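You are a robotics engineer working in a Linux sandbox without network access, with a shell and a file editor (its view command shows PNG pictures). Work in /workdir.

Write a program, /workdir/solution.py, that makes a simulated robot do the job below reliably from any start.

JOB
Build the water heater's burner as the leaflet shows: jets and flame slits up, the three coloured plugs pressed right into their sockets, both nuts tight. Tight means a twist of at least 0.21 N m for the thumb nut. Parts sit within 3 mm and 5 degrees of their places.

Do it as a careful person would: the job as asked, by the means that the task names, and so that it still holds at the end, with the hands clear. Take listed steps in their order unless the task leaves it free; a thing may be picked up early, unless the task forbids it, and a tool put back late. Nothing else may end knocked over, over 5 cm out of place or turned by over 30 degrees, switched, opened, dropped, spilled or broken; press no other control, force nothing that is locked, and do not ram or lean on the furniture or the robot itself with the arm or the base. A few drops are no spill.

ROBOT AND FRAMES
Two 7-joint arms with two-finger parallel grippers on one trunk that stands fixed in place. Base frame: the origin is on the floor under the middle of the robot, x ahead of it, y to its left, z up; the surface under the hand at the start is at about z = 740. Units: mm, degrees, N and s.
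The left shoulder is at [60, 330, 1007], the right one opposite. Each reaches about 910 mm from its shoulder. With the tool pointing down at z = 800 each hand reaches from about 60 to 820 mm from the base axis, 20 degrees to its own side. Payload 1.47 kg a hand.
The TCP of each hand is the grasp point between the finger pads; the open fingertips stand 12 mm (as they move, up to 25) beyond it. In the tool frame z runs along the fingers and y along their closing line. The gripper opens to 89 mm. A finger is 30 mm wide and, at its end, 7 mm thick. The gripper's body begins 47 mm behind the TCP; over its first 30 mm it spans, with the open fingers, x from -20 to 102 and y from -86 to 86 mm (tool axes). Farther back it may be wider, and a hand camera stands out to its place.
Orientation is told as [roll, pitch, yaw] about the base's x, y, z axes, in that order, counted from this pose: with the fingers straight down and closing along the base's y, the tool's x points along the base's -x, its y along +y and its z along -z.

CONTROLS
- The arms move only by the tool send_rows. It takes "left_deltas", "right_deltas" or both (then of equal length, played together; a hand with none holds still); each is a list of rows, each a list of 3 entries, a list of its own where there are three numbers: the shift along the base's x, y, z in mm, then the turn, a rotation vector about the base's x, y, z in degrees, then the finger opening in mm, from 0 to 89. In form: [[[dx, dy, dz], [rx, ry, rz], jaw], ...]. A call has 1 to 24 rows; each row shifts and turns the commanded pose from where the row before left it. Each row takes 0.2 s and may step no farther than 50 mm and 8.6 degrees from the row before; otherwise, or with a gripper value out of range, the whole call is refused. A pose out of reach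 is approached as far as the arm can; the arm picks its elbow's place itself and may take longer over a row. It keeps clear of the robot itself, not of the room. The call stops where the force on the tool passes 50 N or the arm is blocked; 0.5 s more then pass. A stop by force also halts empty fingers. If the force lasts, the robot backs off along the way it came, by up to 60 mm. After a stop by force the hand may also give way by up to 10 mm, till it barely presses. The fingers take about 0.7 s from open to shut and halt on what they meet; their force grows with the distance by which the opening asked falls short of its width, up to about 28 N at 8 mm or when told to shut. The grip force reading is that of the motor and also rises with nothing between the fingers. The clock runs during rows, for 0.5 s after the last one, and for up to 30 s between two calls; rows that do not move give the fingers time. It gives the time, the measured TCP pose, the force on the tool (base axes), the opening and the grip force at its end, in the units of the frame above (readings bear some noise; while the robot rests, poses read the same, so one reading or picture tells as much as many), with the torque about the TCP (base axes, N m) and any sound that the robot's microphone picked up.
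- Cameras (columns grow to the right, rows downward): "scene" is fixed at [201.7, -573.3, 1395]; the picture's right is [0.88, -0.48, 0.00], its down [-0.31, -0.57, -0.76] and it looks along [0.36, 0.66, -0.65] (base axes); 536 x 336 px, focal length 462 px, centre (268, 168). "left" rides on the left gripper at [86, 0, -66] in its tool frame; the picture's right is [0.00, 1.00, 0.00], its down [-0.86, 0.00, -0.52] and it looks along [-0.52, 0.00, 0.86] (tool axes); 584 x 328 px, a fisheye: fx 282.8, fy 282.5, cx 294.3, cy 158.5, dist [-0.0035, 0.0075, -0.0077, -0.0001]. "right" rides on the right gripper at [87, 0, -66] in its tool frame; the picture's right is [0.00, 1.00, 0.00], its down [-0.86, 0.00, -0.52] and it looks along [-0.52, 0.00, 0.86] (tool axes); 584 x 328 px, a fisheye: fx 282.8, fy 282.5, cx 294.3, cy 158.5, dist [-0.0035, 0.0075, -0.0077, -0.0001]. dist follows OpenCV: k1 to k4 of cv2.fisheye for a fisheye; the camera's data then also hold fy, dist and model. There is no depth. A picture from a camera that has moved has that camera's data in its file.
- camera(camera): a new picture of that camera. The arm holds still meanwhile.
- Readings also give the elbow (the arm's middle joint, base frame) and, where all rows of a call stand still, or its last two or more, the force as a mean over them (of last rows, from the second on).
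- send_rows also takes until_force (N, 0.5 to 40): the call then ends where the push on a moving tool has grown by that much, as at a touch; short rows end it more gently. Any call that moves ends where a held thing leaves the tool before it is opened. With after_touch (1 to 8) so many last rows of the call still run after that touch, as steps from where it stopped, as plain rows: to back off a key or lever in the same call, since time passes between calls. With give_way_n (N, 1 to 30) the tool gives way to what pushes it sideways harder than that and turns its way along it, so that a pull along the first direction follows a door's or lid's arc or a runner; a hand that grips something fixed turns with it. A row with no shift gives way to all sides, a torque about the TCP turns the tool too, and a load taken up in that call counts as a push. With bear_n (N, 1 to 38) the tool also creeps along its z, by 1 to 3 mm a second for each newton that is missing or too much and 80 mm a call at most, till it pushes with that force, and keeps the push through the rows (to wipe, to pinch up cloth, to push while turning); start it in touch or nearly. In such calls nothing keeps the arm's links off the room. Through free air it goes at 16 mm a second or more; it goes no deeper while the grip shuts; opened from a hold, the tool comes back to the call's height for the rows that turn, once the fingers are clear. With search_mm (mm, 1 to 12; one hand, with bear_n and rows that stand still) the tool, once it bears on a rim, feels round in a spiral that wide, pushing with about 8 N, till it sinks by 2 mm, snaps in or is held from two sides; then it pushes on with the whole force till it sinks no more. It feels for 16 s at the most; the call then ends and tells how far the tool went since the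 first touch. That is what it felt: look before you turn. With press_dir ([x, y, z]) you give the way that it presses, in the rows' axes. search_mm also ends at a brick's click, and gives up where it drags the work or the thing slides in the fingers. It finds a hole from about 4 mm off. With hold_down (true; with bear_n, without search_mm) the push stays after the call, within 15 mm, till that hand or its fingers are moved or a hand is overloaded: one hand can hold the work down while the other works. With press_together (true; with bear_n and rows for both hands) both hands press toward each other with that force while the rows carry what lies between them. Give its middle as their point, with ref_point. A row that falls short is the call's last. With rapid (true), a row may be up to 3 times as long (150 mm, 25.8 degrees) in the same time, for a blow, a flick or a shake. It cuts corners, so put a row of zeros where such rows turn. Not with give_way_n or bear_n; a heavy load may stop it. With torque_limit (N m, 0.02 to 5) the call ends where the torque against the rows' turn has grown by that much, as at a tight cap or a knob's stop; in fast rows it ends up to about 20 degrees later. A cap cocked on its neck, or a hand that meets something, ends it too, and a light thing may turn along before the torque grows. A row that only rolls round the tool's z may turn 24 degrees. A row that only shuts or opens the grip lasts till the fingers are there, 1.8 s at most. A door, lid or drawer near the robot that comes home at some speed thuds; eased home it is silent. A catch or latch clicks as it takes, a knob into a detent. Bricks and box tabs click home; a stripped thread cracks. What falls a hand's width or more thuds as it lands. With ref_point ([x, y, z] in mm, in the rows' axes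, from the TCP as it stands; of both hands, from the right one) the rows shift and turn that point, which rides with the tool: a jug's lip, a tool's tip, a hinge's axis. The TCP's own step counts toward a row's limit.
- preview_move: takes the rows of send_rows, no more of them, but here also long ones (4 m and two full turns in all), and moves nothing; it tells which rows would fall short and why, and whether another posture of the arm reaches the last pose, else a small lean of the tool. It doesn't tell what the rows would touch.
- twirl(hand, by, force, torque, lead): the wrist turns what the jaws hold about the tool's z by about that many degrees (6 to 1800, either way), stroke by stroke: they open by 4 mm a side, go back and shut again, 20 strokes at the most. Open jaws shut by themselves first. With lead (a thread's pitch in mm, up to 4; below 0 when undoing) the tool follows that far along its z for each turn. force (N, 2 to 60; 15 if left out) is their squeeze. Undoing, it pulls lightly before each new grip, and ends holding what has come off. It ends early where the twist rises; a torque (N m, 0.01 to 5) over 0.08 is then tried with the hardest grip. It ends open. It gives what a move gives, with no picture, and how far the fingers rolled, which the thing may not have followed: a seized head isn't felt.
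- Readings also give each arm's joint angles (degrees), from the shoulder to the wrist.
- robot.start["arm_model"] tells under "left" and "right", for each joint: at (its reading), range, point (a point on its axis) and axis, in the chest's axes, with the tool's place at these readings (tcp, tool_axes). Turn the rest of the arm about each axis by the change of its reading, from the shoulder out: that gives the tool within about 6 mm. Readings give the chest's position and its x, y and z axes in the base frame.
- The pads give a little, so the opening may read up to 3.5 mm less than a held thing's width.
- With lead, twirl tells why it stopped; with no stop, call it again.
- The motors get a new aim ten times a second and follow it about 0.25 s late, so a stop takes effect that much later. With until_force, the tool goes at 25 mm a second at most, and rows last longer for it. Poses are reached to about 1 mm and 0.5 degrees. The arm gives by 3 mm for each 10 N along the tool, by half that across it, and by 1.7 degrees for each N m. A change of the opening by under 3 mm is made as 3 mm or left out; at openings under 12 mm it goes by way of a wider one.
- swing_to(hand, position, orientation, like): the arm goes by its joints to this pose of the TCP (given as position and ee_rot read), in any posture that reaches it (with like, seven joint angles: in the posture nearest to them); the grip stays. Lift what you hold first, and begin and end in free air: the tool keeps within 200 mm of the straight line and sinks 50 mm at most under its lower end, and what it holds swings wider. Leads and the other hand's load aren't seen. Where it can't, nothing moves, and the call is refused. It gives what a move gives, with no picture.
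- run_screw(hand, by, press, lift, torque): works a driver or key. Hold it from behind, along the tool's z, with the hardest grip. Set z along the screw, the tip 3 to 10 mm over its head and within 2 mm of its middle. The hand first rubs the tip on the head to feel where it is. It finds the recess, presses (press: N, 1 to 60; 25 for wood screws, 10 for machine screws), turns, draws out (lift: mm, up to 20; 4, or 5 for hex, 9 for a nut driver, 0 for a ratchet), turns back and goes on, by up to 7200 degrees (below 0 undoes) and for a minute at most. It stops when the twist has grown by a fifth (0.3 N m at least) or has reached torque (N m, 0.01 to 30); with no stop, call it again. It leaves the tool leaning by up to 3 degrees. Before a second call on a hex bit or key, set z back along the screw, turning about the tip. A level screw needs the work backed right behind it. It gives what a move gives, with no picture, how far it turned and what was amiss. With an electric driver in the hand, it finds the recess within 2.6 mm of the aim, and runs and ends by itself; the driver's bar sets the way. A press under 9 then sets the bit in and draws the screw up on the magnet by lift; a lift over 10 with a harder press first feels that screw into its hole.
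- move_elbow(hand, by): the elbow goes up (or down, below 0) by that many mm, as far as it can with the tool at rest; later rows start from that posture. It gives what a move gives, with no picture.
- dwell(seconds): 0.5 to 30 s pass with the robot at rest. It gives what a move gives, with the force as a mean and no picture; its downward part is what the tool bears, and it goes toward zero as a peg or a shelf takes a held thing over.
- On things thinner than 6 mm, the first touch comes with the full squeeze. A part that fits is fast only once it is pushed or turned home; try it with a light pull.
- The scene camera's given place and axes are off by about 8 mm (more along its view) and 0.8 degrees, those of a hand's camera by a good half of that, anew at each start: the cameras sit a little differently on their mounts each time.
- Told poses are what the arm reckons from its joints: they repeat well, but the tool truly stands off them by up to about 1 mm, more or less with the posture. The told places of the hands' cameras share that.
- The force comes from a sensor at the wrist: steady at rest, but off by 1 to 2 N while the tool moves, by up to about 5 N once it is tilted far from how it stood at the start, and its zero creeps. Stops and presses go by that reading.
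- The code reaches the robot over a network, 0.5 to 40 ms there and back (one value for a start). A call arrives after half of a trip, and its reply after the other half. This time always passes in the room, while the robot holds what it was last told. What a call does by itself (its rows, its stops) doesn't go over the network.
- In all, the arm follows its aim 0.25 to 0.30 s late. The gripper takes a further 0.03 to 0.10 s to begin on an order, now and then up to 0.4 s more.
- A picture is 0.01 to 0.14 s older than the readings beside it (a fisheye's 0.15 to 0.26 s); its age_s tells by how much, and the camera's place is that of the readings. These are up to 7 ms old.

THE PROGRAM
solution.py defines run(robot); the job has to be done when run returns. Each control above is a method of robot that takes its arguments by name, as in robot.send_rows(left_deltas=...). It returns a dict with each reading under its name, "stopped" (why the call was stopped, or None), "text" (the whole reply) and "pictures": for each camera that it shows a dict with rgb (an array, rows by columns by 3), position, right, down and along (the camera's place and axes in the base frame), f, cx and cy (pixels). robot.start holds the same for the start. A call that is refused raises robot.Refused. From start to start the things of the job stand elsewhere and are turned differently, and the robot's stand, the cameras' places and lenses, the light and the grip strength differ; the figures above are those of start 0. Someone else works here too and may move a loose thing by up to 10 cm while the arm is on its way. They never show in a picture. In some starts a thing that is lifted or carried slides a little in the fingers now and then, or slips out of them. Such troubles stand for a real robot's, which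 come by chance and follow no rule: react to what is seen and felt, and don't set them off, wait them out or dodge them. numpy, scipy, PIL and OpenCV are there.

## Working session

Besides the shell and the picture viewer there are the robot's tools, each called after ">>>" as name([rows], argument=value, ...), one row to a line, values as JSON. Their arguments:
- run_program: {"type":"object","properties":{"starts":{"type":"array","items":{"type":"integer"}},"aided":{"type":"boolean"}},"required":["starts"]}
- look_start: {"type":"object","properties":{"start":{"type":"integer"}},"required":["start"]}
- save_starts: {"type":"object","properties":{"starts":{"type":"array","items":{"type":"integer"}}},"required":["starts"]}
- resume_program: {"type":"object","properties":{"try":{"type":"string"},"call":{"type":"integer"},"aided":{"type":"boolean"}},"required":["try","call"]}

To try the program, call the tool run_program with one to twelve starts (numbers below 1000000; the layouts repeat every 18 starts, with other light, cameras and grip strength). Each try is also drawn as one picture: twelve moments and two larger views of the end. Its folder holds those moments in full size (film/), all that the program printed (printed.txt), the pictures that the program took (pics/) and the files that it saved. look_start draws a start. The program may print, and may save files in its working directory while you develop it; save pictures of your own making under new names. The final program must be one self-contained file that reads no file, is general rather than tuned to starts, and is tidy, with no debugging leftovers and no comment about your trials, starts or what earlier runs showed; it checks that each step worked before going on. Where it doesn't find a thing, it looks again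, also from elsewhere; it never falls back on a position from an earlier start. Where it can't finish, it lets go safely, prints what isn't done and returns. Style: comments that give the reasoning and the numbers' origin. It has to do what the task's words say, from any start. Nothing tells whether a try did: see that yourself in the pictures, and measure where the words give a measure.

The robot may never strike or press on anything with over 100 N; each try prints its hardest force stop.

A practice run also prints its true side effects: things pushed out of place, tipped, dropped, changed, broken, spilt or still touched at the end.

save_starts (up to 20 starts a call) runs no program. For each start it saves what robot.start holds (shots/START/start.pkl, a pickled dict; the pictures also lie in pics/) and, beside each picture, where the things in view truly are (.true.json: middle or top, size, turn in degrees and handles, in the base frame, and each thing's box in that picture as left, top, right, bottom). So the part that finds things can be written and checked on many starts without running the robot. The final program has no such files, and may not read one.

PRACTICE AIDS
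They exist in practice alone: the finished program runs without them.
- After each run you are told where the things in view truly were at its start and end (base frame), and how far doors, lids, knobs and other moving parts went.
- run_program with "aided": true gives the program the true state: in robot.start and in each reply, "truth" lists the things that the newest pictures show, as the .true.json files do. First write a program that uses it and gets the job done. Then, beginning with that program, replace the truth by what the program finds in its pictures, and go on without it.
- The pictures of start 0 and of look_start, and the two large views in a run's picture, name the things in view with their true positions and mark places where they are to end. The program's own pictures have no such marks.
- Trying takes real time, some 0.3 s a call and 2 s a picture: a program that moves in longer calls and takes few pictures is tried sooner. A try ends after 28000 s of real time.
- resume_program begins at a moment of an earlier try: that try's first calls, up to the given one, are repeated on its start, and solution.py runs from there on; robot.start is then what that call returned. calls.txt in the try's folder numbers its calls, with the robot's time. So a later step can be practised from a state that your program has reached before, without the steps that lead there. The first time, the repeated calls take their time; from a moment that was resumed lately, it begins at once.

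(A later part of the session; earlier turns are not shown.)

```bash
cd /workdir; cat src/d_find.py src/d_lost.py src/e_map.py
```

```text
# ---------------------------------------------------------------------------------------------
# Finding things: outlines and colours are matched in a plan view, then checked in the pictures.
# ---------------------------------------------------------------------------------------------

# Middle and spread of each colour's tint (see View.tint), measured on the parts.
COLOURS = {"brass": ((0.35, -0.8, -0.2), (0.2, 0.25, 0.8)), "red": ((1.0, -0.13, -0.4), (0.3, 0.2, 0.6)),
           "blue": ((-0.27, 0.47, -0.4), (0.2, 0.17, 0.5)), "white": ((0.14, -0.1, 0.3), (0.09, 0.08, 0.3)),
           "dark": ((0.11, -0.05, -0.85), (0.1, 0.1, 0.4)), "table": ((0, 0, 0), (0.08, 0.06, 0.7)),
           "steel": ((0.16, -0.11, -0.4), (0.08, 0.06, 0.9)), "wood": ((0.33, -0.41, -0.1), (0.1, 0.12, 0.5)),
           "sky": ((-0.45, 0.38, -0.35), (0.2, 0.15, 0.5))}


def likeness(tint, colour):
    middle, spread = COLOURS[colour]
    return np.exp(-0.5 * np.sum(((tint - middle) / spread) ** 2, -1))


class Kind:
    """A sort of thing. `rests` are the ways it can lie, each a pose over its spot on the table and
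    the height of the outline that it shows from above; it is laid down in the first. `paint` gives points of known colour;
    `yaws` is the range of turns in which it looks different."""

    def __init__(self, name, shape, rests, paint, yaws=(0, 180)):
        self.name, self.shape, self.rests, self.paint, self.yaws = name, shape, rests, paint, yaws


def dots(a, b, count=9):
    return np.linspace(a, b, count)


def plug_kind(colour):
    paint = {colour: dots((0, 0, 4), (0, 0, 18)), "brass": dots((0, 0, -12), (0, 0, -4)),
             "table": box((0,), (-10, 10), (-14, -8, 30, 36, 42))}
    # It lies on its body, or tipped by 13 degrees over the body's shoulder, on the end of its tip.
    rests = [(shift(5.5) @ turn(1, 90 + tip) @ shift(-BODY, 0, -20.5), BODY + tip / 10) for tip in (0, 13)]
    return Kind(colour, PLUGS[colour], rests, paint, (0, 360))


LEAFLETS = Kind("leaflet", BOARD, [(shift(), 1)], {
    "white": dots((-205, 4, 6), (205, 4, 6), 40),
    "table": np.r_[dots((-200, -8, 0), (200, -8, 0)), box((-228, -218, 218, 228), (0, 4), (0,))]}, (-105, -75))
FRAMES = Kind("frame", FRAME, [(shift(), 49)], {
    colour: circle(x, SOCKET_Y, SOCKET_TOP, 8, 8) for colour, (x, _) in SOCKETS.items()}, (0, 360))
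MANIFOLDS = Kind("manifold", MANIFOLD, [(shift(), 18)], {"brass": dots((-90, 0, 18), (90, 0, 18), 40)})
BARS = Kind("bar", BAR, [(shift(), 55), (shift(z=8), 63)], {"steel": box(range(-50, 51, 5), (-4, 4), (55,))})
STRAPS = Kind("strap", STRAP, [(shift(), 9), (shift(z=12), 21)], {"dark": dots((-105, 0, 9), (105, 0, 9), 40)})
NUTS = Kind("nut", NUT, [(shift(), 14)], {"brass": circle(0, 0, 14, 9)}, (0, 1))
BLOCKS = Kind("block", Shape([box((-58, 58), (-20, 20), (0, 23))]), [(shift(), 23)],
              {"wood": box(range(-50, 51, 10), (-14, 14), (23,))})
RACKS = Kind("rack", Shape([box((-48, 48), (-40, 40), (0, 8))] + [box(xs, (-40, 40), (8, 22)) for xs in (
    (-48, -41), (-27, -7), (7, 27), (41, 48))]), [(shift(), 22)], {"wood": box((-17, 17), range(-35, 36, 7), (22,))})
RESTS = Kind("rest", Shape([box((-72, 72), (-8, 8), (0, 3))] + [box((s * 72, s * 88), (-20, 20), (0, 12)) for s in (-1, 1)]),
             [(shift(), 7)], {"wood": np.r_[dots((-65, 0, 3), (65, 0, 3)), box((-80, 80), (-15, 0, 15), (12,))]})
HOUSINGS = Kind("housing", Shape([rod(0, 0, 0, 106, 29)]), [(shift(), 106)], {"sky": circle(0, 0, 106, 22)}, (0, 1))
PLUG_KINDS = {colour: plug_kind(colour) for colour in SOCKETS}

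CELL = 2.0  # of a plan view; a pixel covers 1.5 mm from the survey's height
TOP = np.array([[210, -620], [960, 620]])  # the stretch of table that the hands reach, from its near edge


def plan_view(views, height, colours, area):
    """What the views agree on at one height: layers of edge direction and of each colour."""
    grid = np.stack(np.meshgrid(*map(np.arange, *area, (CELL, CELL)), [height], indexing="ij"), -1)[:, :, 0]
    layers = np.zeros(grid.shape[:2] + (2 + len(colours),), np.float32)
    total = np.full(grid.shape[:2], 0.02, np.float32)
    for view in views:
        eye = view.pose[:3, 3]
        reach = (eye[2] - height) * 1.3
        patch = tuple(slice(*np.clip((eye[i] + np.array([-reach, reach]) - area[0][i]) // CELL, 0, None).astype(int))
                      for i in (0, 1))
        if min(grid[patch].shape) < 3:
            continue
        pixels = view.project(grid[patch])
        # Steep views count most: they look past the neighbours.
        weight = view.covers(pixels) * np.exp(-3 * (norm(grid[patch][..., :2] - eye[:2]) / reach) ** 2)
        tone = sample(view.tone, pixels)
        gx, gy = np.gradient(tone, axis=(0, 1))
        xx, yy, xy = np.sum(gx * gx, -1), np.sum(gy * gy, -1), np.sum(gx * gy, -1)
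        tint = view.tint(255 * tone ** 2)
        strength = xx + yy + Edges.STEP ** 2
        layers[patch] += weight[..., None] * np.dstack(
            [(xx - yy) / strength, 2 * xy / strength] + [likeness(tint, colour) for colour in colours])
        total[patch] += weight
    return layers / total[..., None]


def likely_spots(kind, rest, level, views, area, count):
    """The best places of a thing in the plan view, as (score, pose)."""
    radius = norm(apply(rest, kind.shape.corners)[:, :2]).max()
    coarse = 1 if radius < 70 else 2  # big things need less detail
    layers = plan_view(views, TABLE + level, list(kind.paint), area)
    layers = cv2.blur(layers, (2 * coarse - 1,) * 2)[::coarse, ::coarse]
    cell, half = CELL * coarse, int(radius / CELL / coarse) + 2
    index = kind.shape.shown(apply(inv(rest), [0, 0, 5000]))
    index = index[abs(apply(rest, kind.shape.points[index])[:, 2] - level) < 8]
    best = np.full(layers.shape[:2], -1, np.float32)
    yaws = np.zeros_like(best)
    for yaw in np.arange(*kind.yaws, min(np.degrees(1.5 * cell / radius), 10)):
        pose = turn(2, yaw) @ rest
        tx, ty = (kind.shape.tangents[index] @ pose[:2, :3].T).T
        share = kind.shape.lengths[index] / np.sum(kind.shape.lengths[index] * (tx ** 2 + ty ** 2))
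        marks = [(kind.shape.points[index], share * value) for value in (ty ** 2 - tx ** 2, -2 * tx * ty)]
        marks += [(points, 0.7 / len(points) / len(kind.paint)) for points in kind.paint.values()]
        score = 0
        for layer, (points, value) in enumerate(marks):
            kernel = np.zeros((2 * half + 1,) * 2, np.float32)
            np.add.at(kernel, tuple((apply(pose, points)[:, :2] / cell + half).round().astype(int).T), value)
            score = score + cv2.filter2D(layers[..., layer], -1, kernel, borderType=cv2.BORDER_CONSTANT)
        yaws[score > best], best = yaw, np.maximum(best, score)
    peaks = np.argwhere(best == cv2.dilate(best, np.ones((9, 9), np.uint8)))
    peaks = peaks[np.argsort(-best[tuple(peaks.T)])[:count]]
    return [(best[i, j], shift(*(area[0] + cell * np.array([i, j])), TABLE) @ turn(2, yaws[i, j]) @ rest)
            for i, j in peaks]


def nearest(views, pose, count):
    return sorted(views, key=lambda view: norm(view.pose[:3, 3] - pose[:3, 3])
                  + 1000 * ~view.covers(view.project(pose[:3, 3])))[:count]


class Thing:
    def __init__(self, shape, pose, kind=None):
        self.shape, self.pose, self.kind = shape, pose, kind
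        self.handled = False  # once a part has been gripped or has fallen, it may lie any way up

    @property
    def middle(self):
        return apply(self.pose, self.shape.middle)

    @property
    def corners(self):
        return apply(self.pose, self.shape.corners)

    def footprint(self):
        return cv2.convexHull(self.corners[:, :2].astype(np.float32))

    def overlaps(self, other):
        """Whether the two would have to stand in the same place."""
        a, b = self.footprint(), other.footprint()
        return cv2.intersectConvexConvex(a, b)[0] > 0.25 * min(cv2.contourArea(a), cv2.contourArea(b))


def colour_match(kind, pose, views):
    """How well the pictures show all of a thing's colours where they should be (0 to 1)."""
    product = 1.0
    for colour, points in kind.paint.items():
        pixels = [view.project(apply(pose, points)) for view in views]
        alike = [likeness(view.tint(sample(view.rgb, at[None])[0]), colour) * view.covers(at)
                 for view, at in zip(views, pixels)]
        product *= np.percentile(alike, 70, axis=0).mean()  # some views are blocked or dazzled
    return product ** (1 / len(kind.paint))


def find(kind, count, views, known=(), area=TOP, least=0.2):
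    """Up to `count` things of a kind that are not among the known ones, the surest first."""
    tried = []
    for rest, level in kind.rests:
        spots = [(score, pose) for score, pose in likely_spots(kind, rest, level, views, area, 30 * count)
                 if not any(Thing(kind.shape, pose).overlaps(other) for other in known)]
        for score, pose in spots[:2 * count + 3]:
            close = nearest(views, pose, 5)
            pose, match = fit(kind.shape, pose, close, widths=(3, 2, 1.3, 1))
            # From afar a part on its stand is hard to tell from one on the table, and is the likelier.
            belief = score * match * colour_match(kind, pose, close) * (1.3 if apply(rest, kind.shape.corners)[:, 2].min() > 4 else 1)
            tried.append((belief, Thing(kind.shape, pose, kind)))
    found = []
    for belief, thing in sorted(tried, key=lambda entry: -entry[0]):
        if belief > least and not any(thing.overlaps(other) for other in found):
            found.append(thing)
    return found[:count]


def look_closely(thing, views, others, sideways):
    """Fits a lying thing that may have rolled `sideways` or tipped a little; returns its pose and the match."""

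    def foot(pose):
        return apply(pose, thing.shape.corners)[:, 2].min()

    tipped = [thing.pose @ inv(a) @ b for (a, _), (b, _) in itertools.permutations(thing.kind.rests, 2)]
    across = turn(2, heading(sideways))
    fits = []
    for pose, x, y in itertools.product([thing.pose] + [p for p in tipped if abs(foot(p) - foot(thing.pose)) < 1],
                                        range(-12, 13, 4), (0, -4, 4)):
        seen, match = fit(thing.shape, shift(*apply(across, [x, y, 0])) @ pose, views, (3, 3, 0.7, 0, 0, 4),
                          others=others, widths=(4, 2, 1.3, 1))
        # Bare metal mirrors its surroundings, so colour only has a say. The height is better known than seen.
        fits.append((shift(z=(pose - seen)[2, 3]) @ seen, match * (1 + colour_match(thing.kind, seen, views)) / 2))
    return max(fits, key=lambda result: result[1])


# ---------------------------------------------------------------------------------------------
# Finding a part that has fallen: it may lie any way up, aslant, and on top of other things.
# ---------------------------------------------------------------------------------------------


def standing(shape, turned):
    """The rest in which a shape that is turned so stands with its middle over its spot."""
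    rest = turned @ shift(*-shape.middle)
    return shift(z=-apply(rest, shape.corners)[:, 2].min()) @ rest


def fallen(kind, shape, paint, *ways):
    """A kind with more rests than its usual ones; each is given by a turn and its outline's height."""
    return Kind(kind.name, shape, kind.rests + [(standing(shape, turned), level) for turned, level in ways], paint, (0, 360))


ON_SIDE, ON_END, ON_HEAD = turn(0, 90), turn(1, 90), turn(0, 180)
FALLEN = {MANIFOLDS: fallen(MANIFOLDS, MANIFOLD, {"brass": dots((-90, 0, 9), (90, 0, 9), 40)}, (ON_SIDE, 15)),
          BARS: fallen(BARS, BEADED_BAR, {"steel": box(range(-45, 46, 10), (-3, 3), (12, 27, 42))}, (ON_SIDE, 12)),
          STRAPS: fallen(STRAPS, STRAP, {"dark": dots((-105, 0, 4), (105, 0, 4), 40)}, (ON_SIDE, 22)),
          NUTS: fallen(NUTS, NUT, {"brass": circle(0, 0, 9, 9)}, (ON_HEAD, 10), (ON_END, 20)),
          **{kind: fallen(kind, kind.shape, {k: kind.paint[k] for k in (colour, "brass")}) for colour, kind in PLUG_KINDS.items()}}
# Ways to set a fit off anew, about the part's middle: small and large nudges, tilts, and rolls about its length.
JOLTS = [jolt for nudges in (2 * qmc.Halton(6, scramble=False).random(37)[1:] - 1).reshape(3, 12, 6) for jolt in (
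    *(nudge(six * (9, 9, 9, 22, 22, 22) / (1 + 2 * (n % 2))) for n, six in enumerate(nudges)),
    *turn(1, [-35, 35]), *turn(0, [90, 270, 180]))]


def unexplained(view, known):
    """A copy of a view that is blind to the edges of the known things."""
    drawn = np.zeros(view.free.shape, np.uint8)
    for thing in known:
        index = thing.shape.shown(apply(inv(thing.pose), view.pose[:3, 3]))
        half = thing.shape.tangents[index] * thing.shape.lengths[index, None] / 2
        ends = view.project(apply(thing.pose, thing.shape.points[index, None] + [[-1], [1]] * half[:, None]))
        cv2.polylines(drawn, ends.round().astype(np.int32), False, 1, 2)
    view = copy.copy(view)
    view.free = view.free & (drawn == 0)
    return view


def beside(pose, things):
    """The things that could hide or bear a part at a pose."""
    return [t for t in things if t.shape.outside(apply(inv(t.pose), pose[None, :3, 3])).min() < 130]


def perch(shape, pose, known):
    """How far a shape is from lying on something: by how much it floats, or is sunk into things."""

    def height(points):
        return min([points[:, 2].min() - TABLE] + [t.shape.outside(apply(inv(t.pose), points)).min() for t in known])

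    pierced = min([0] + [shape.outside(apply(inv(pose) @ t.pose, t.shape.points)).min() for t in known])
    core = min(height(apply(pose, (shape.points + 2 * shape.middle) / 3)), 0)
    return abs(height(apply(pose, shape.points))) - pierced - 4 * core


def belief_in(kind, pose, views, known):
    """Fits a fallen part freely; returns its pose and how well that accounts for the pictures."""
    pose, match = fit(kind.shape, pose, views, (4, 4, 4, 6, 6, 6), shift(*apply(pose, kind.shape.middle)), known, (4, 2.5, 1.5, 1))
    if pose[2, 2] < -0.7 and kind.shape is not NUT:  # only a nut comes to rest on its head
        return pose, 0.0
    level = 1 if abs(pose[2, :3]).max() > 0.998 or kind.name in SOCKETS else 0.8  # most falls end flat, within 3.6 degrees
    return pose, level * match * np.sqrt(colour_match(kind, pose, views)) / (1 + (perch(kind.shape, pose, known) / 9) ** 2)


def jolted(kind, pose, views, known, jolts=JOLTS):
    """The best of many fits, each of which starts a little off the best so far."""
    best, middle = belief_in(kind, pose, views, known), shift(*kind.shape.middle)
    for jolt in jolts:
        best = max(best, belief_in(kind, best[0] @ middle @ jolt @ inv(middle), views, known), key=lambda result: result[1])
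    return best


def likely_falls(kind, views, known, lost, guesses):
    """A few poses in which a part may lie that was lost at a point, the likeliest first. It is sought on
    the whole table, and near that point also at each height up to the strap's."""
    area = np.clip(lost[:2] + [[-220], [220]], *TOP)
    blind = [unexplained(view, known) for view in views]
    spots = [spot for (rest, level), raised in itertools.product(kind.rests, range(0, 100, 9))
             for spot in likely_spots(kind, shift(z=raised) @ rest, level + raised, blind, area if raised else TOP, 12)
             if perch(kind.shape, spot[1], beside(spot[1], known)) < 14]
    poses = guesses + [pose for _, pose in sorted(spots, key=lambda spot: -spot[0])[:50]]
    for jolts, count in (([], 10), (JOLTS[:17], 4)):
        fits = [jolted(kind, pose, nearest(views, pose, 6), beside(pose, known), jolts) for pose in poses]
        poses = []
        for pose, _ in sorted(fits, key=lambda result: -result[1] / (1 + (norm(result[0][:2, 3] - lost[:2]) / 300) ** 2)):
            if len(poses) < count and all(norm(apply(pose - other, kind.shape.middle)) > 10 for other in poses):
                poses.append(pose)
    return poses


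def settled(kind, pose, held):
    """A pose put in terms of the rest that it is nearest to, and right into that rest if it is within the error
    of a fit. Round parts look alike at any turn about their axis, the others at a half turn. A plug that
    stands in its socket is given the turn in which it was last `held`."""
    if kind.name in SOCKETS and pose[2, 2] > 0.9:
        return pose @ turn(2, heading(held[:, 0]) - heading(pose[:, 0]))
    spins = turn(2, np.arange(0, 360, 5 if kind.shape is NUT or kind.name in SOCKETS else 180))
    choices = []
    for spin, (rest, _) in itertools.product(spins, kind.rests):
        flat = turn(2, heading((pose @ spin @ inv(rest))[:, 0])) @ rest
        flat = shift(*(apply(pose, kind.shape.middle) - apply(flat, kind.shape.middle))[:2], TABLE) @ flat
        choices.append((norm(apply(pose @ spin - flat, kind.shape.corners)).max(), -(pose @ spin)[2, :3] @ rest[2, :3], pose @ spin, flat))
    off, _, _, flat = min(choices, key=lambda choice: choice[0])
    return flat if off < 3.5 else min(choices, key=lambda choice: choice[1])[2]


# ---------------------------------------------------------------------------------------------
# Everything else on the table, as boxes to keep clear of.
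# ---------------------------------------------------------------------------------------------

GRID, TALLEST = 3.0, 180.0  # the map's cell; apart from the leaflets, nothing is taller than the cruet's handle
MAPPED = TOP + [[110, 0], [0, 0]]  # nearer the table's edge the cameras look past things at the floor
COLUMNS = np.stack(np.meshgrid(*map(np.arange, *MAPPED, (GRID, GRID)), [TABLE], indexing="ij"), -1)[:, :, 0]
PARTS = {STRAPS: 1, MANIFOLDS: 1, NUTS: 2, BARS: 6, **dict.fromkeys(PLUG_KINDS.values(), 1)}
# What a raised part hides of its stand: a bar's share of its rack, and the strap's rest.
STANDS = {BARS: Shape([box((-40, 40), (-17, 17), (0, 22))]), STRAPS: RESTS.shape}


def backdrop(view, leaflets):
    """Mask of the pixels that show the bare table or a leaflet's paper."""
    red, blue, light = np.moveaxis(view.tint(255 * view.tone ** 2), -1, 0)
    # Grey things are at least 0.15 warmer than the table, the blue filter housings 0.5 colder.
    mask = (red - blue < 0.09) & (red - blue > -0.25) & (abs(red + blue) < 0.15) & (light > -0.8)
    board = np.zeros(mask.shape, np.uint8)
    for leaflet in leaflets:
        face = np.linspace(dots((-208, 0, 1), (208, 0, 1), 30), dots((-208, 150, 265), (208, 150, 265), 30), 30)
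        rim = np.r_[face[0], face[:, -1], face[-1, ::-1], face[::-1, 0]]
        if apply(inv(leaflet.pose), view.pose[:3, 3]) @ [0, -267, 150] > 0:  # seen from its front
            cv2.fillPoly(board, [view.project(apply(leaflet.pose, rim)).round().astype(np.int32)], 1)
    return (mask | (board > 0) & (abs(red - blue - 0.2) < 0.15) & (light > -0.4)) & view.free


def clutter(views, known):
    """Boxes round whatever hides the table and is not a known thing.

    A point is free if two cameras look through it at the backdrop; the rest counts as solid."""
    masks = [backdrop(view, [t for t in known if t.kind is LEAFLETS]) for view in views]

    def solid(points):
        votes = 0
        for view, mask in zip(views, masks):
            column, row = np.clip(view.project(points).round(), 0, view.size - 1).astype(int).T
            votes = votes + mask[row, column]
        return votes < 2

    taken = solid(COLUMNS.reshape(-1, 3) + [0, 0, 3 * GRID]).reshape(COLUMNS.shape[:2]).astype(np.uint8)
    for thing in known:
        rim = ((thing.footprint()[:, 0] - MAPPED[0]) / GRID).round().astype(np.int32)[:, ::-1].copy()
        cv2.fillConvexPoly(taken, rim, 0)
        cv2.polylines(taken, [rim], True, 0, 7)  # and the shadow at its foot
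    cells = np.argwhere(cv2.morphologyEx(taken, cv2.MORPH_OPEN, np.ones((4, 4), np.uint8)))
    points = COLUMNS[tuple(cells.T)]
    heights = np.max([level * solid(points + [0, 0, level]) for level in np.arange(TALLEST, 0, -3 * GRID)], 0)
    tiles = (cells // 15) @ [1000, 1]
    boxes = []
    for tile in np.unique(tiles):
        low, high = points[tiles == tile].min(0) - GRID, points[tiles == tile].max(0) + GRID
        top = TABLE + np.percentile(heights[tiles == tile], 80) + 3 * GRID
        boxes.append(box((low[0], high[0]), (low[1], high[1]), (TABLE, top)))
    return [Thing(Shape(boxes, step=200.0), shift())] if boxes else []


def find_leaflets(views):
    leaflets = find(LEAFLETS, 3, views, area=MAPPED + [[250, -330], [50, 330]])
    for leaflet in leaflets:
        leaflet.shape = LEAFLET
    return leaflets


def take_stock(views, known, unseen=()):
    """Everything on the table: the known things, the parts that were found, and the things to keep clear of.
    No look-alike is taken for a part that is known to be `unseen`."""
    things = list(known)
    for kind, count in [(HOUSINGS, 3), *PARTS.items(), (BLOCKS, 1)]:
        count -= sum(thing.kind is kind for thing in [*known, *unseen])
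        things += find(kind, count, views, things) if count > 0 else []
    for kind, count in ((RACKS, 2), (RESTS, 1)):
        things += find(kind, count, views, [thing for thing in things if thing.kind not in PARTS])
    for thing in list(things):
        if thing.kind in STANDS and abs(thing.pose[2, 3] - TABLE - thing.kind.rests[1][0][2, 3]) < 0.1:
            things.append(Thing(STANDS[thing.kind], shift(z=TABLE - thing.pose[2, 3]) @ thing.pose))
    return things + clutter(views, things)
```

```bash
cd /workdir; cat src/f_arm.py src/g_plan.py
```

```text
# ---------------------------------------------------------------------------------------------
# The arms.
# ---------------------------------------------------------------------------------------------

# The links at zero joint angles, as robot.start["arm_model"] gives them.
UPPER, FORE, WRIST = np.array([[52.5, 0, 293], [-77.5, 0, 342.5], [-76, 0, 247]])
OPEN = 89.0


class Mishap(Exception):
    """A try at a step has gone wrong."""


def shoulder(side):
    return np.array([60.0, 330.0 * side, 1007.0])


def posture(tool, side):
    """The easiest posture that reaches a pose, as (strain, last joint's angle, wrist, elbow), or None.

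    The last joint's angle is tried in steps; the other six follow from it in closed form."""
    q7 = np.arange(-168, 169, 2.0)
    r6 = (tool @ turn(2, -q7 - 180))[:, :3, :3]
    wrist = tool[:3, 3] - r6 @ WRIST
    reach = np.einsum("nji,nj->ni", r6, wrist - shoulder(side))
    length, apart = norm(reach), norm(wrist - shoulder(-side))
    bend = (length ** 2 - UPPER @ UPPER - FORE @ FORE) / (2 * norm(UPPER) * norm(FORE))
    q4 = np.degrees(np.arccos(np.clip(bend, -1, 1))) + heading(UPPER[::-2]) - heading(FORE[::-2])
    span = turn(1, -q4)[:, :3, :3] @ UPPER + FORE
    sine = -reach[:, 1] / span[:, 0]
    q5 = np.degrees(np.arcsin(np.clip(sine, -1, 1)))
    q6 = np.degrees(np.arctan2(span[:, 0] * np.cos(np.radians(q5)), span[:, 2])
                    - np.arctan2(reach[:, 0], reach[:, 2]))
    q6 = (q6 + 140) % 360 - 140
    r4 = r6 @ (turn(1, -q6) @ turn(2, -q5))[:, :3, :3]
    swivel = np.degrees(np.arcsin(r4[:, 2, 1]))
    # The arm is straight at 649 mm; the wrist is singular at q6 = 0; the last joint ends at 175; within
    # 250 mm of the other shoulder the wrist meets the other arm. The strain rises steeply toward these.
    good = (length < 648) & (length > 250) & (abs(sine) < 1) & (q6 > 12) & (q6 < 165) & (abs(swivel) < 35) & (apart > 250)
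    comfort = (swivel / 15) ** 2 + (q5 / 80) ** 2
    strain = (comfort + np.interp(length, (600, 640, 648), (0, 2, 12)) + np.interp(abs(q7), (140, 156, 166), (0, 1.6, 12))
              + np.interp(q6, (12, 16, 30), (8, 1.4, 0)) + np.interp(apart, (250, 290, 330), (12, 2, 0)))
    best = np.argmin(np.where(good, comfort + length / 20, np.inf))
    if not good[best] or abs(q7[best]) > 166:
        return None
    return strain[best], q7[best], wrist[best], wrist[best] - r4[best] @ FORE


def lean_and_yaw(tool):
    """An orientation as a yaw about the vertical, followed by the least lean (a rotation vector)."""
    axis = np.cross([0, 0, -1.0], tool[:3, 2])
    lean = axis / (norm(axis) + 1e-12) * heading([-tool[2, 2], norm(axis)])
    return lean, heading((nudge(np.r_[0, 0, 0, -lean]) @ tool @ DOWN)[:3, 0])


def line(start, goal, side, step=40.0):
    """Poses along a straight line, in steps that fit into rows.

    The last joint cannot pass the yaw at which the camera points to the shoulder, so a wide
    turn goes the way round that avoids it."""
    (lean0, yaw0), (lean1, yaw1) = lean_and_yaw(start), lean_and_yaw(goal)
    sweep = (yaw1 - yaw0 + 180) % 360 - 180
    if abs(sweep) > 12:
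        bearing0, bearing1 = (heading(apply(t, [0, 0, -WRIST[2]]) - shoulder(side)) for t in (start, goal))
        sweep = bearing1 + (yaw1 - bearing1) % 360 - bearing0 - (yaw0 - bearing0) % 360
    way = goal[:3, 3] - start[:3, 3]
    count = max(1, int(np.ceil(max(norm(way) / step, (norm(lean1 - lean0) + abs(sweep)) / 7))))
    return [nudge(np.r_[start[:3, 3] + t * way, lean0 + t * (lean1 - lean0)]) @ turn(2, yaw0 + t * sweep) @ DOWN
            for t in np.arange(1, count + 1) / count]


class Arm:
    def __init__(self, robot, name):
        self.robot, self.name, self.side = robot, name, 1 if name == "left" else -1
        self.camera = Camera()
        self.jaw = OPEN
        self.held = self.taken = None  # the part in the fingers, in tool axes: as last seen and as taken
        self.heard = ""
        self.read(robot.start)
        self.unloaded = self.force  # the force reading in free air

    def read(self, reply):
        self.tool = shift(*reply[self.name + "_position"])
        self.tool[:3, :3] = Rotation.from_euler("xyz", reply[self.name + "_ee_rot"], degrees=True).as_matrix()
        self.tool = self.tool @ DOWN
        self.force = np.array(reply[self.name + "_ft_force"], float)
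        self.width = reply[self.name + "_grip_width"]
        self.joints = np.array(reply[self.name + "_joint angles"], float)
        self.stopped = reply["stopped"] or ("out of reach" if "out of reach" in reply["text"] else None)
        self.heard += "".join(line for line in reply["text"].split("\n") if line.startswith("heard"))

    def follow(self, poses, **options):
        """Sends rows through the poses. They count from the measured pose, so no error adds up."""
        for first in range(0, len(poses), 24):
            batch = poses[first:first + 24]
            rows = [[(b[:3, 3] - a[:3, 3]).tolist(), rotvec(b @ inv(a)).tolist(), float(self.jaw)]
                    for a, b in zip([self.tool] + batch, batch)]
            self.read(self.robot.send_rows(**{self.name + "_deltas": rows}, **options))
            if self.stopped:
                break
        return not self.stopped

    def go(self, goal, step=40.0, **options):
        return self.follow(line(self.tool, goal, self.side, step), **options)

    def rest(self, rows=2, **options):
        return self.follow([self.tool] * rows, **options)

    def settle(self, goal):
        """Gets closer to a pose than one move does. The arm ignores steps under a millimetre, so each
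        correction goes by way of a point 3 mm higher; half of each error is chance and is left alone."""
        for _ in range(5):
            error = (self.tool - goal)[:2, 3]
            if norm(error) < 0.35:
                break
            self.follow([shift(*error * min(0.5, 0.4 / norm(error)), z) @ goal for z in (3, 1.5, 0)])

    def press(self, newtons):
        """Pushes straight down with a force, and gives way to what pushes sideways. With no force it
        takes a push back, so that the arm does not spring when the fingers let go."""
        for _ in range(8):
            excess = self.force - self.unloaded - [0, 0, newtons]
            if norm(excess) < 3:
                break
            # The arm gives by 0.3 mm a newton along the tool and by half of that across; the pads add to it.
            way = 0.18 * (excess + self.tool[:3, 2] * (self.tool[:3, 2] @ excess))
            self.follow([shift(*share * way) @ self.tool for share in (1 / 3, 2 / 3, 1, 1)])

    def roll_to(self, angle):
        """Turns the last joint to an angle; the left arm's counts the other way round."""
        sweep = self.side * (self.joints[6] - angle)
        self.follow([self.tool @ turn(2, a) for a in np.linspace(0, sweep, int(abs(sweep) / 8) + 2)[1:]])

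    def grip(self, opening):
        self.jaw = opening
        self.rest(3)

    def unwind(self, goal):
        """Move by move the shoulder's first and third joints wind against each other, toward their ends.
        This swings the arm to a pose near its shoulder, in the plain posture that it has there."""
        plain = [-self.side * float(heading(goal[:3, 3] - shoulder(self.side))), -35, 0, 127, 0, 89, 0]
        if abs(self.joints - plain)[[0, 2]].max() > 30 or max(gap(self.tool, goal)) > 6:
            angles = Rotation.from_matrix((goal @ DOWN)[:3, :3]).as_euler("xyz", degrees=True)
            try:
                self.read(self.robot.swing_to(hand=self.name, position=goal[:3, 3].tolist(),
                                              orientation=angles.tolist(), like=plain))
            except self.robot.Refused as refusal:
                raise Mishap("the arm cannot be drawn back") from refusal

    def twirl(self, by):
        """Turns a nut on its stud (M6, 1 mm a turn); returns by how much, and whether it came tight.
        The task asks for 0.21 N m; 0.3 leaves room for the error of the reading. Undoing takes more."""
        force, torque = (20, 0.3) if by > 0 else (60, 1.0)
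        reply = self.robot.twirl(hand=self.name, by=by, force=force, torque=torque, lead=float(np.sign(by)))
        self.read(reply)
        return abs(reply["fingers rolled"]), "rose to the torque" in reply["text"]

    def look(self):
        self.rest(1)  # a picture is up to 0.26 s old, so the hand has to be still for that long
        self.unloaded = self.force
        picture = self.robot.camera(camera=self.name)["pictures"][self.name]
        return View(picture, self.camera, self.tool, self.width)


# ---------------------------------------------------------------------------------------------
# Planning: clearance, grasps, and ways through the air.
# ---------------------------------------------------------------------------------------------

# The hand behind the fingers, in tool axes: body, motor, camera on its bracket, and wrist.
HAND = np.array([np.r_[box((-22, 34), (-52, 52), (-47,)), box((-38, 38), (-52, 52), (-160,))],
                 box((-58, -30), (-20, 20), (-122, -82)),
                 [(x, y, z) for x, z in ((98, -63), (113, -86), (84, -102), (69, -81)) for y in (-17, 17)],
                 [(x, y, z) for x, z in ((75, -88), (84, -100), (34, -128), (34, -112)) for y in (-10, 10)],
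                 box((-40, 40), (-40, 40), (-290, -160))])
HAND_AXES = np.array([(1, 0, 0), (0, 1, 0), (0, 0, 1), (0, 1, 1), (0, -1, 1), (4, 0, 3), (-3, 0, 4), (-7, 0, 1)], float)
CUBE = box(*[(-45, 45)] * 3)  # a piece of the forearm
MARGINS = np.array([0, 0, 1, 2] * 2 + [4] * len(HAND) + [10] * 3)  # the farther from the fingertips, the less sure
ROOMY = 12.0  # more clearance than this is no better


def separation(solids, axes, way, things):
    """For each convex solid, its least distance from the things as it moves along `way`.

    Convex solids are at least as far apart as the gap between their shadows on any axis."""
    least = np.full(len(solids), 2 * ROOMY)
    ends = np.concatenate([solids, solids + way], 1)
    low, high = ends.min((0, 1)) - 2 * ROOMY, ends.max((0, 1)) + 2 * ROOMY
    for thing in things:
        corners, own = thing.corners, thing.pose[:3, :3].T
        if (corners.min(0) < high).all() and (corners.max(0) > low).all():
            crossed = np.cross(np.r_[axes[:3], [UP]][:, None], np.r_[own, axes[:3]]).reshape(-1, 3)
            tried = np.r_[axes, thing.shape.axes @ own, crossed[norm(crossed) > 0.05]]
            tried /= norm(tried)[:, None]
            a, b, first = ends @ tried.T, corners @ tried.T, thing.shape.first_corner
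            gaps = np.maximum(a.min(1)[:, None] - np.maximum.reduceat(b, first),
                              np.minimum.reduceat(b, first) - a.max(1)[:, None])
            least = np.minimum(least, gaps.max(2).min(1))
    return least


def clearance(tool, side, opening, things, way=np.zeros(3)):
    """How much room the arm has at a pose and along a way from it, and its posture (None if out of reach)."""
    reached = posture(tool, side)
    if reached is None:
        return -np.inf, None
    wrist, elbow = reached[2:]
    forearm = [CUBE @ tool[:3, :3].T + wrist + share * (elbow - wrist) for share in (0, 0.25, 0.5)]
    solids = np.r_[apply(tool, np.r_[finger_solids(opening), HAND]), forearm]
    room = solids[..., 2].min(1) - TABLE
    room[(MARGINS == 0) & (room > 0.7)] = ROOMY  # the table's height is well known: fingertips may come close
    room = np.minimum(room, separation(solids, HAND_AXES @ tool[:3, :3].T, way, things))
    return min((room - MARGINS).min(), ROOMY), reached


def pinch(width, low, top, along=0.0, yaw=0.0, pitch=0.0, roll=0.0):
    """The tool's pose for a part that lies along x on z = 0. The fingers reach down to `low`; what
    they have below `top` is centred `along` the part, counted toward the camera."""
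    tool = turn(0, roll) @ turn(1, pitch) @ DOWN
    tip = fingertip(width)
    pads = apply(tool, box(np.arange(-15, 16, 2), (0,), np.arange(tip, tip - 40, -2)))
    lift = low - pads[:, 2].min()
    x, y, _ = pads[pads[:, 2] + lift < top].mean(0)
    return turn(2, yaw) @ shift(-along - x, -y, lift) @ tool


class Grasp:
    """A way to hold a part. `tool` is the tool's pose in the part's axes as it is taken, `held` once the pads
    have squared it, and `laid` as it is laid down, which is in the rest `stage` of its STAGES.
    `fits` is whether it can be put into the burner like this."""

    def __init__(self, tool, width, cost, fits=False, held=None, laid=None, stage=0, slack=8.0):
        self.tool, self.width, self.cost, self.fits, self.stage = tool, width, cost, fits, stage
        self.held = tool if held is None else held
        self.laid = self.held if laid is None else laid
        self.opening = width + slack


def across(width, low, top, alongs, cost=0.0, rolls=(0,), slack=8.0):
    """Grasps across a long part; the first of `alongs` is the best. A roll about the part's length
    takes it by a diagonal, which reaches farther; that is undone to lay it down."""
    return [Grasp(pinch(width, low, top, along, yaw, pitch, roll), width,
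                  cost + abs(along - alongs[0]) / 20 + abs(pitch) / 12 + abs(roll) / 15, not roll,
                  pinch(width, max(low, 1.5), top, along, yaw, pitch), slack=slack)
            for along in alongs for pitch in PITCHES for yaw in (0, 180) for roll in rolls]


def plug_grasps(colour):
    """A lying plug has to be stood up, so a grasp that fits leans over its tip by 40 degrees or more;
    with the camera on the upper side it also shows the pin."""
    back = inv(PLUG_KINDS[colour].rests[0][0])
    grasps = []
    for yaw, pitch, along in itertools.product((0, 180), range(-60, 61, 10), (0, -4, 4)):
        tool = back @ shift(-2) @ pinch(2 * BODY, 1.2, 13, along, yaw, pitch)
        lean = np.degrees(np.arccos(-tool[2, 2]))  # from upright, once the plug stands
        cost = abs(along) / 4 + (abs(lean - 40) / 20 + (yaw > 0) if lean < 52 else abs(pitch) / 20)
        grasps.append(Grasp(tool, 2 * BODY, cost, lean < 52))
    return grasps


def prying_grasps(colour, count=20000):
    """For a plug in a tight place, many more grasps: a little askew on its body, on its pin or
    its tip alone, or end to end. Each reaches as deep past the plug's axis as the table allows."""
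    lying = PLUG_KINDS[colour].rests[0][0]
    pin, _, tip = (np.ptp(solid[:, 0]) for solid in PLUGS[colour].solids)
    grasps = []
    for n, (a, b, c, d, e) in enumerate(2 * qmc.Halton(5, scramble=False).random(count) - 1):
        # Width, point on the plug's axis, point on the pads, yaw, roll, shift to one finger, and cost.
        width, along, spot, yaw, roll, aside, cost = [
            (2 * BODY, 10 + 8 * a, 12 * e, 12 * d, 13 * c, 0, 1), (2 * BODY, 10 + 8 * a, 12 * e, 0, 13 * c, 1.5 * d, 1),
            (pin, -12 + a, 12 * e, 0, 13 * c, 0, 4), (tip, 40 + 3 * a, 12 * e, 0, 13 * c, 0, 3 + 6 / tip),
            (60, 15.4, 12 * e, 90, 0, 2 * d, 4)][n % 7 % 5]
        tool = (shift(*apply(lying, [0, 0, along])) @ turn(2, yaw + 180 * (n // 7 % 2)) @ turn(0, roll) @ turn(1, 50 * b)
                @ DOWN @ shift(-spot, aside, -fingertip(width)))
        bite = (apply(tool, [finger_solids(width), finger_solids(width + 6)])[..., 2].min() - 1) / -tool[2, 2]
        tool = inv(lying) @ tool @ shift(z=bite)
        body = apply(inv(tool), PLUGS[colour].solids[1])[:, 0]
        if bite > 2.5 and (width >= 2 * BODY or max(body.min(), -body.max()) > 16):  # a grasp on a thin end misses the body
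            grasps.append(Grasp(tool, width, cost + 20 / min(bite, 15 - abs(spot)) ** 2 + abs(b) + abs(d), slack=6))
    return grasps


def side_grasps(shape, width, top, alongs):
    """For a long part that has fallen on its side. It cannot be rolled upright with a finger under it, so a grasp
    that leans far over one end stands it on the other; the rest only take it out of a tight place."""
    back, grasps = inv(standing(shape, ON_SIDE)), []
    for along, yaw, pitch in itertools.product(alongs, (0, 180), (0, -20, 20, -40, 45, 50, 55)):
        tool = back @ pinch(width, 1.2, top, along, yaw, pitch)
        if abs(pitch) < 40:
            grasps.append(Grasp(tool, width, abs(along) / 20 + abs(pitch) / 12, stage=2))
        else:  # told from the side that makes the end under the hand the upper one
            held = turn(2, 180 * (tool[0, 2] < 0)) @ tool
            grasps.append(Grasp(tool, width, abs(along) / 20 + (pitch != 50), held=held, stage=1))
    return grasps


def nut_turns(now, then, spins, stage):
    """Grasps that turn a nut by a quarter, from one rest to another. Each corner of the fingertips just clears the
    table in one of the two; for a better hold the nut is let go 2 mm over the table."""
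    grasps = []
    for pitch, yaw in itertools.product((55, 50, 45, -35, -40), (0, 180)):
        tool = inv(now) @ pinch(28, 1, 14, 0, yaw, pitch)
        if (then @ tool)[2, 2] < 0:
            tool = shift(*then[2, :3] * (-1 - apply(then @ tool, finger_solids(28))[..., 2].min())) @ tool
            grasps += [Grasp(turn(2, spin) @ tool, 28, abs(pitch - 55) / 30, held=tool, laid=shift(*2 * then[2, :3]) @ tool, stage=stage)
                       for spin in spins]
    return grasps


def strap_rolls():
    """A strap on its edge is leant over by 40 degrees, twice what tips it, and sinks flat as the hand leaves."""
    tools = [(along, inv(standing(STRAP, ON_SIDE)) @ pinch(9, 12, 22, along, yaw, pitch))
             for along in (0, -45, 45, -85, 85) for yaw in (0, 180) for pitch in PITCHES]
    return [Grasp(tool, 9, 3 + abs(along) / 20, laid=shift(y=-11) @ turn(0, 50) @ shift(y=11) @ tool) for along, tool in tools]


def nut_grasps():
    """Only a straight and centred grasp can turn a nut on its stud; the others move it or turn it over."""
    grasps = nut_turns(UPTURNED, ON_RIM, range(0, 360, 15), 1) + nut_turns(ON_RIM, UPRIGHT, (0,), 0)
    for pitch, along, yaw in itertools.product(PITCHES, (0, -7, 7), range(0, 360, 15)):
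        cost = abs(pitch) / 12 + abs(along) / 4
        grasps += [Grasp(pinch(28, 3, 14, along, yaw, pitch), 28, cost, cost == 0),
                   Grasp(inv(UPTURNED) @ pinch(28, 1.2, 10, along, yaw, pitch), 28, cost, stage=2)]
    for pitch, along, yaw, spin in itertools.product(PITCHES, (0, -6, 6, -11, 11), (0, 180), (0, -15, 15, -30, 30)):
        tool = inv(ON_RIM) @ shift(2) @ pinch(28, 9, 22, along, yaw, pitch)
        grasps.append(Grasp(turn(2, spin) @ tool, 28, abs(pitch) / 12 + abs(along) / 4 + abs(spin) / 15, held=tool, stage=1))
    return grasps


PITCHES = (0, -15, 15, -30, 30, -45, 45)
# The rests through which a fallen part is turned upright, last first.
STAGES = {kind: [kind.rests[0][0]] + [standing(kind.shape, turned) for turned in {
    MANIFOLDS: (ON_END, ON_SIDE), BARS: (ON_END, ON_SIDE), NUTS: (ON_END, ON_HEAD)}.get(kind, ())] for kind in PARTS}
UPRIGHT, ON_RIM, UPTURNED = STAGES[NUTS]
# The manifold and the strap are taken off centre, so that the camera sees one end. Fingertips go
# 12 mm down a bar, where they still fit between two, and stay above the underside of strap and nuts.
GRASPS = {MANIFOLDS: (across(18, 6, 18, (15, 0, 30, -15, 45, -30, -45)) + across(18, 10, 18, (15, 0, 30), 1)
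                      + across(19, 8, 18, (0, 20, -20), 1, (-8, 8)) + across(24, 6, 18, (0,), 3, (-20, 20))
                      + side_grasps(MANIFOLD, 26, 17, (-15, 15, -45, 45))),
          BARS: across(12, 42, 55, (0, 10, -10, 20, -20, 30, -30), slack=5) + side_grasps(BAR, 55, 12, (0, -15, 15, -30, 30)),
          STRAPS: across(22, 1.5, 9, (40, 20, 0)) + across(24, -0.5, 10, (0, 30, -30), 3, (-25, -18, 18, 25)) + strap_rolls(),
          NUTS: nut_grasps(),
          **{kind: plug_grasps(colour) for colour, kind in PLUG_KINDS.items()}}
LIFT = 50.0  # how far the hand comes and goes straight
HANDLING = 6  # the cost of laying a part down and taking it again


def lift_way(tool):
    """The way up along which the fingers slide off a part."""
    way = UP - tool[2, 1] * tool[:3, 1]
    return LIFT * way / norm(way)


def stance_cost(tool, side, opening, things):
    """What speaks against coming down to a pose with the fingers this far open; inf if it cannot be.
    As a last resort the margins may be used up."""
    if tool[2, 2] > -0.45:  # the hand comes from above, leaning by 63 degrees at most
        return np.inf
    way = lift_way(tool)
    room, reached = clearance(tool, side, opening, things, way)
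    lifted = posture(shift(*way) @ tool, side) if room > -2 else None
    if lifted is None:
        return np.inf
    return 8 / max(room, 1) + 6 * max(1 - room, 0) + (reached[0] + lifted[0]) / 2


def view_cost(tool, side, opening, things):
    """What speaks against stopping at a pose for a picture."""
    room, reached = clearance(tool, side, opening, things)
    return ROOMY - room + reached[0] if reached else np.inf


def options(grasps, poses, things, misses):
    """All (cost, side, grasp, pose) with which a part at one of the poses can be held, the best first.
    `misses` are the (side, tool) that have gone wrong; whatever is like one of them costs more."""

    def cost(side, grasp, tool):
        alike = sum(side == hand and max(gap(tool, missed)) < 30 for hand, missed in misses)
        return grasp.cost + 3 * alike + stance_cost(tool, side, grasp.opening, things)

    tried = ((cost(side, grasp, pose @ grasp.tool), side, grasp, pose) for grasp in grasps for pose in poses for side in (1, -1))
    return sorted((option for option in tried if option[0] < np.inf), key=lambda option: option[0])


def ways_to_take(thing, things, misses):
    """The options for taking a part from where it lies."""
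    grasps = GRASPS[thing.kind]
    picks = options(grasps, [thing.pose], things, misses)
    if thing.kind.name in SOCKETS and (not picks or picks[0][0] > 5):
        return options(grasps + prying_grasps(thing.kind.name), [thing.pose], things, misses)
    return picks


def plan_drag(thing, things):
    """How to draw a part out of a tight place with the shut fingertips on top of it: (side, tool, way), or None."""

    def room(offset, way):
        return separation((thing.corners + offset)[None], thing.pose[:3, :3].T, way, things)[0]

    still, top = np.zeros(3), shift(*thing.middle[:2], thing.corners[:, 2].max())
    tools = [(lean / 10, top @ turn(2, yaw) @ turn(axis, sign * lean) @ DOWN @ shift(z=-fingertip(0)))
             for yaw in range(0, 360, 30) for axis, sign, lean in [(0, 0, 0), *itertools.product((0, 1), (-1, 1), (20,))]]
    ways = [length * turn(2, angle)[:3, 0] for length in (15, 25, 40, 60, 85) for angle in range(0, 360, 15)]
    ways = [way for way in ways if room(still, way) > min(room(still, still), 0) - 1]
    for way in sorted(ways, key=lambda way: norm(way) / 40 - room(way, still))[:20]:
        cost, side, tool = min(((cost + sum(stance_cost(shift(*at) @ tool, side, 0, things) for at in (still, way)), side, tool)
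                                for cost, tool in tools for side in (1, -1)), key=lambda option: option[0])
        if cost < np.inf:
            return side, tool, way
    return None


def free_spots(thing, rest, things):
    """Poses in which a part can be laid down in a rest, in the open: the roomiest and nearest first."""
    solid = np.zeros(COLUMNS.shape[:2], np.uint8)
    for other in things:
        for corners in other.shape.solids:
            cells = ((apply(other.pose, corners)[:, 1::-1] - MAPPED[0, ::-1]) / GRID).astype(np.int32)
            cv2.fillConvexPoly(solid, cv2.convexHull(cells), 1)
    room = GRID * cv2.distanceTransform(1 - solid, cv2.DIST_L2, 5)
    spots = []
    for x, y, yaw in itertools.product(range(360, 741, 30), range(-330, 331, 30), range(0, 360, 30)):
        pose = shift(x, y, TABLE) @ turn(2, yaw) @ rest
        cells = ((apply(pose, thing.shape.points[::5])[:, :2] - MAPPED[0]) / GRID).astype(int)
        if cells[:, 0].min() > 5 and room[tuple(cells.T)].min() > 15:
            spots.append((min(room[tuple(cells.T)].min(), 60) - gap(pose, thing.pose)[0] / 25, pose))
    return [pose for _, pose in sorted(spots, key=lambda spot: -spot[0])]


def plan_move(thing, targets, things, misses):
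    """How to take a part toward one of its target poses: (side, grasp, where to put it, whether that is a target),
    or None. Where no one grasp suits both ends, it is first laid down somewhere handier, or turned."""
    grasps, picks = GRASPS[thing.kind], ways_to_take(thing, things, misses)
    places = options([grasp for grasp in grasps if grasp.fits], targets, things, misses)
    direct = [(cost + more, side, grasp, target, True) for cost, side, grasp, _ in picks
              for more, other_side, other, target in places if other is grasp and other_side == side]
    best = min(direct, key=lambda plan: plan[0], default=(np.inf,))
    for stage, rest in enumerate(STAGES[thing.kind] if places else ()):
        takes = [pick for pick in picks if pick[2].stage == stage][:4]
        # What it costs from that rest on, for each hand and grasp that gets the part any further.
        onward = {(side, grasp): places[0][0] + grasp.cost + HANDLING * (grasp.stage + 1.5)
                  for grasp in grasps if grasp.stage < stage for side in (1, -1)}
        onward.update({(side, grasp): cost for cost, side, grasp, _ in places[::-1]})
        onward = sorted(((cost, side, grasp) for (side, grasp), cost in onward.items() if (rest @ grasp.tool)[2, 2] < -0.45),
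                        key=lambda option: option[0])[:6 + 6 * stage]
        if takes and onward and takes[0][0] + HANDLING + onward[0][0] < best[0]:
            for spot in free_spots(thing, rest, things)[:450:1 if stage else 3]:
                first, side, grasp = min(((cost + stance_cost(spot @ grasp.laid, side, grasp.opening, things), side, grasp)
                                          for cost, side, grasp, _ in takes), key=lambda option: option[0])
                if first + HANDLING + onward[0][0] < best[0]:
                    again = min(cost + stance_cost(spot @ other.tool, hand, other.opening, things) for cost, hand, other in onward)
                    best = min(best, (first + HANDLING + again, side, grasp, spot, False), key=lambda plan: plan[0])
    return best[1:] if best[0] < np.inf else None


def passable(poses, side, opening, things, load, least):
    """Whether the arm can follow the poses, with room for itself and its load (corners in tool axes)."""
    last = None
    for pose, following in zip(poses, poses[1:] + poses[-1:]):
        way = following[:3, 3] - pose[:3, 3]
        room, reached = clearance(pose, side, opening, things, way)
        if room < least or (last and abs(reached[1] - last[1]) > 60):
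            return False
        if load is not None and separation(apply(pose, load)[None], pose[:3, :3].T, way, things)[0] < 2 * least:
            return False
        last = reached
    return True


def plan_way(start, goal, side, opening, things, load=None):
    """Poses from start to goal: up, across and down, as low as is roomy. Where the far reach or a
    leaflet is in the way, the hand draws back toward the middle of its reach as it rises."""
    middle = np.array([450.0, 150.0 * side, 0.0])
    lowest = max(min(start[2, 3], goal[2, 3]), TABLE + 110)  # above the bars, wherever they have been put

    def leaving(pose, height, share):
        rise = max(height - pose[2, 3], 0)
        straight = next((z for z in np.arange(rise, 0, -15) if posture(shift(z=z + 10) @ pose, side)), 0)
        return [pose, shift(z=straight) @ pose, shift(*share * (middle - pose[:3, 3])[:2], rise) @ pose]

    def legs(corners):
        return [pose for a, b in zip(corners, corners[1:]) if max(gap(a, b)) > 0.1 for pose in line(a, b, side)]

    for rise, share in sorted(itertools.product(range(0, 241, 30), (0, 0.15, 0.3, 0.6, 1)), key=lambda t: t[0] + 200 * t[1]):
        out, back = (leaving(pose, lowest + rise, share) for pose in (start, goal))
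        if (passable(out, side, opening, things, load, -1) and passable(back, side, opening, things, load, -1)
                and passable([out[2]] + legs([out[2], back[2]]), side, opening, things, load, 7)):
            return legs(out + back[::-1])
    return None
```

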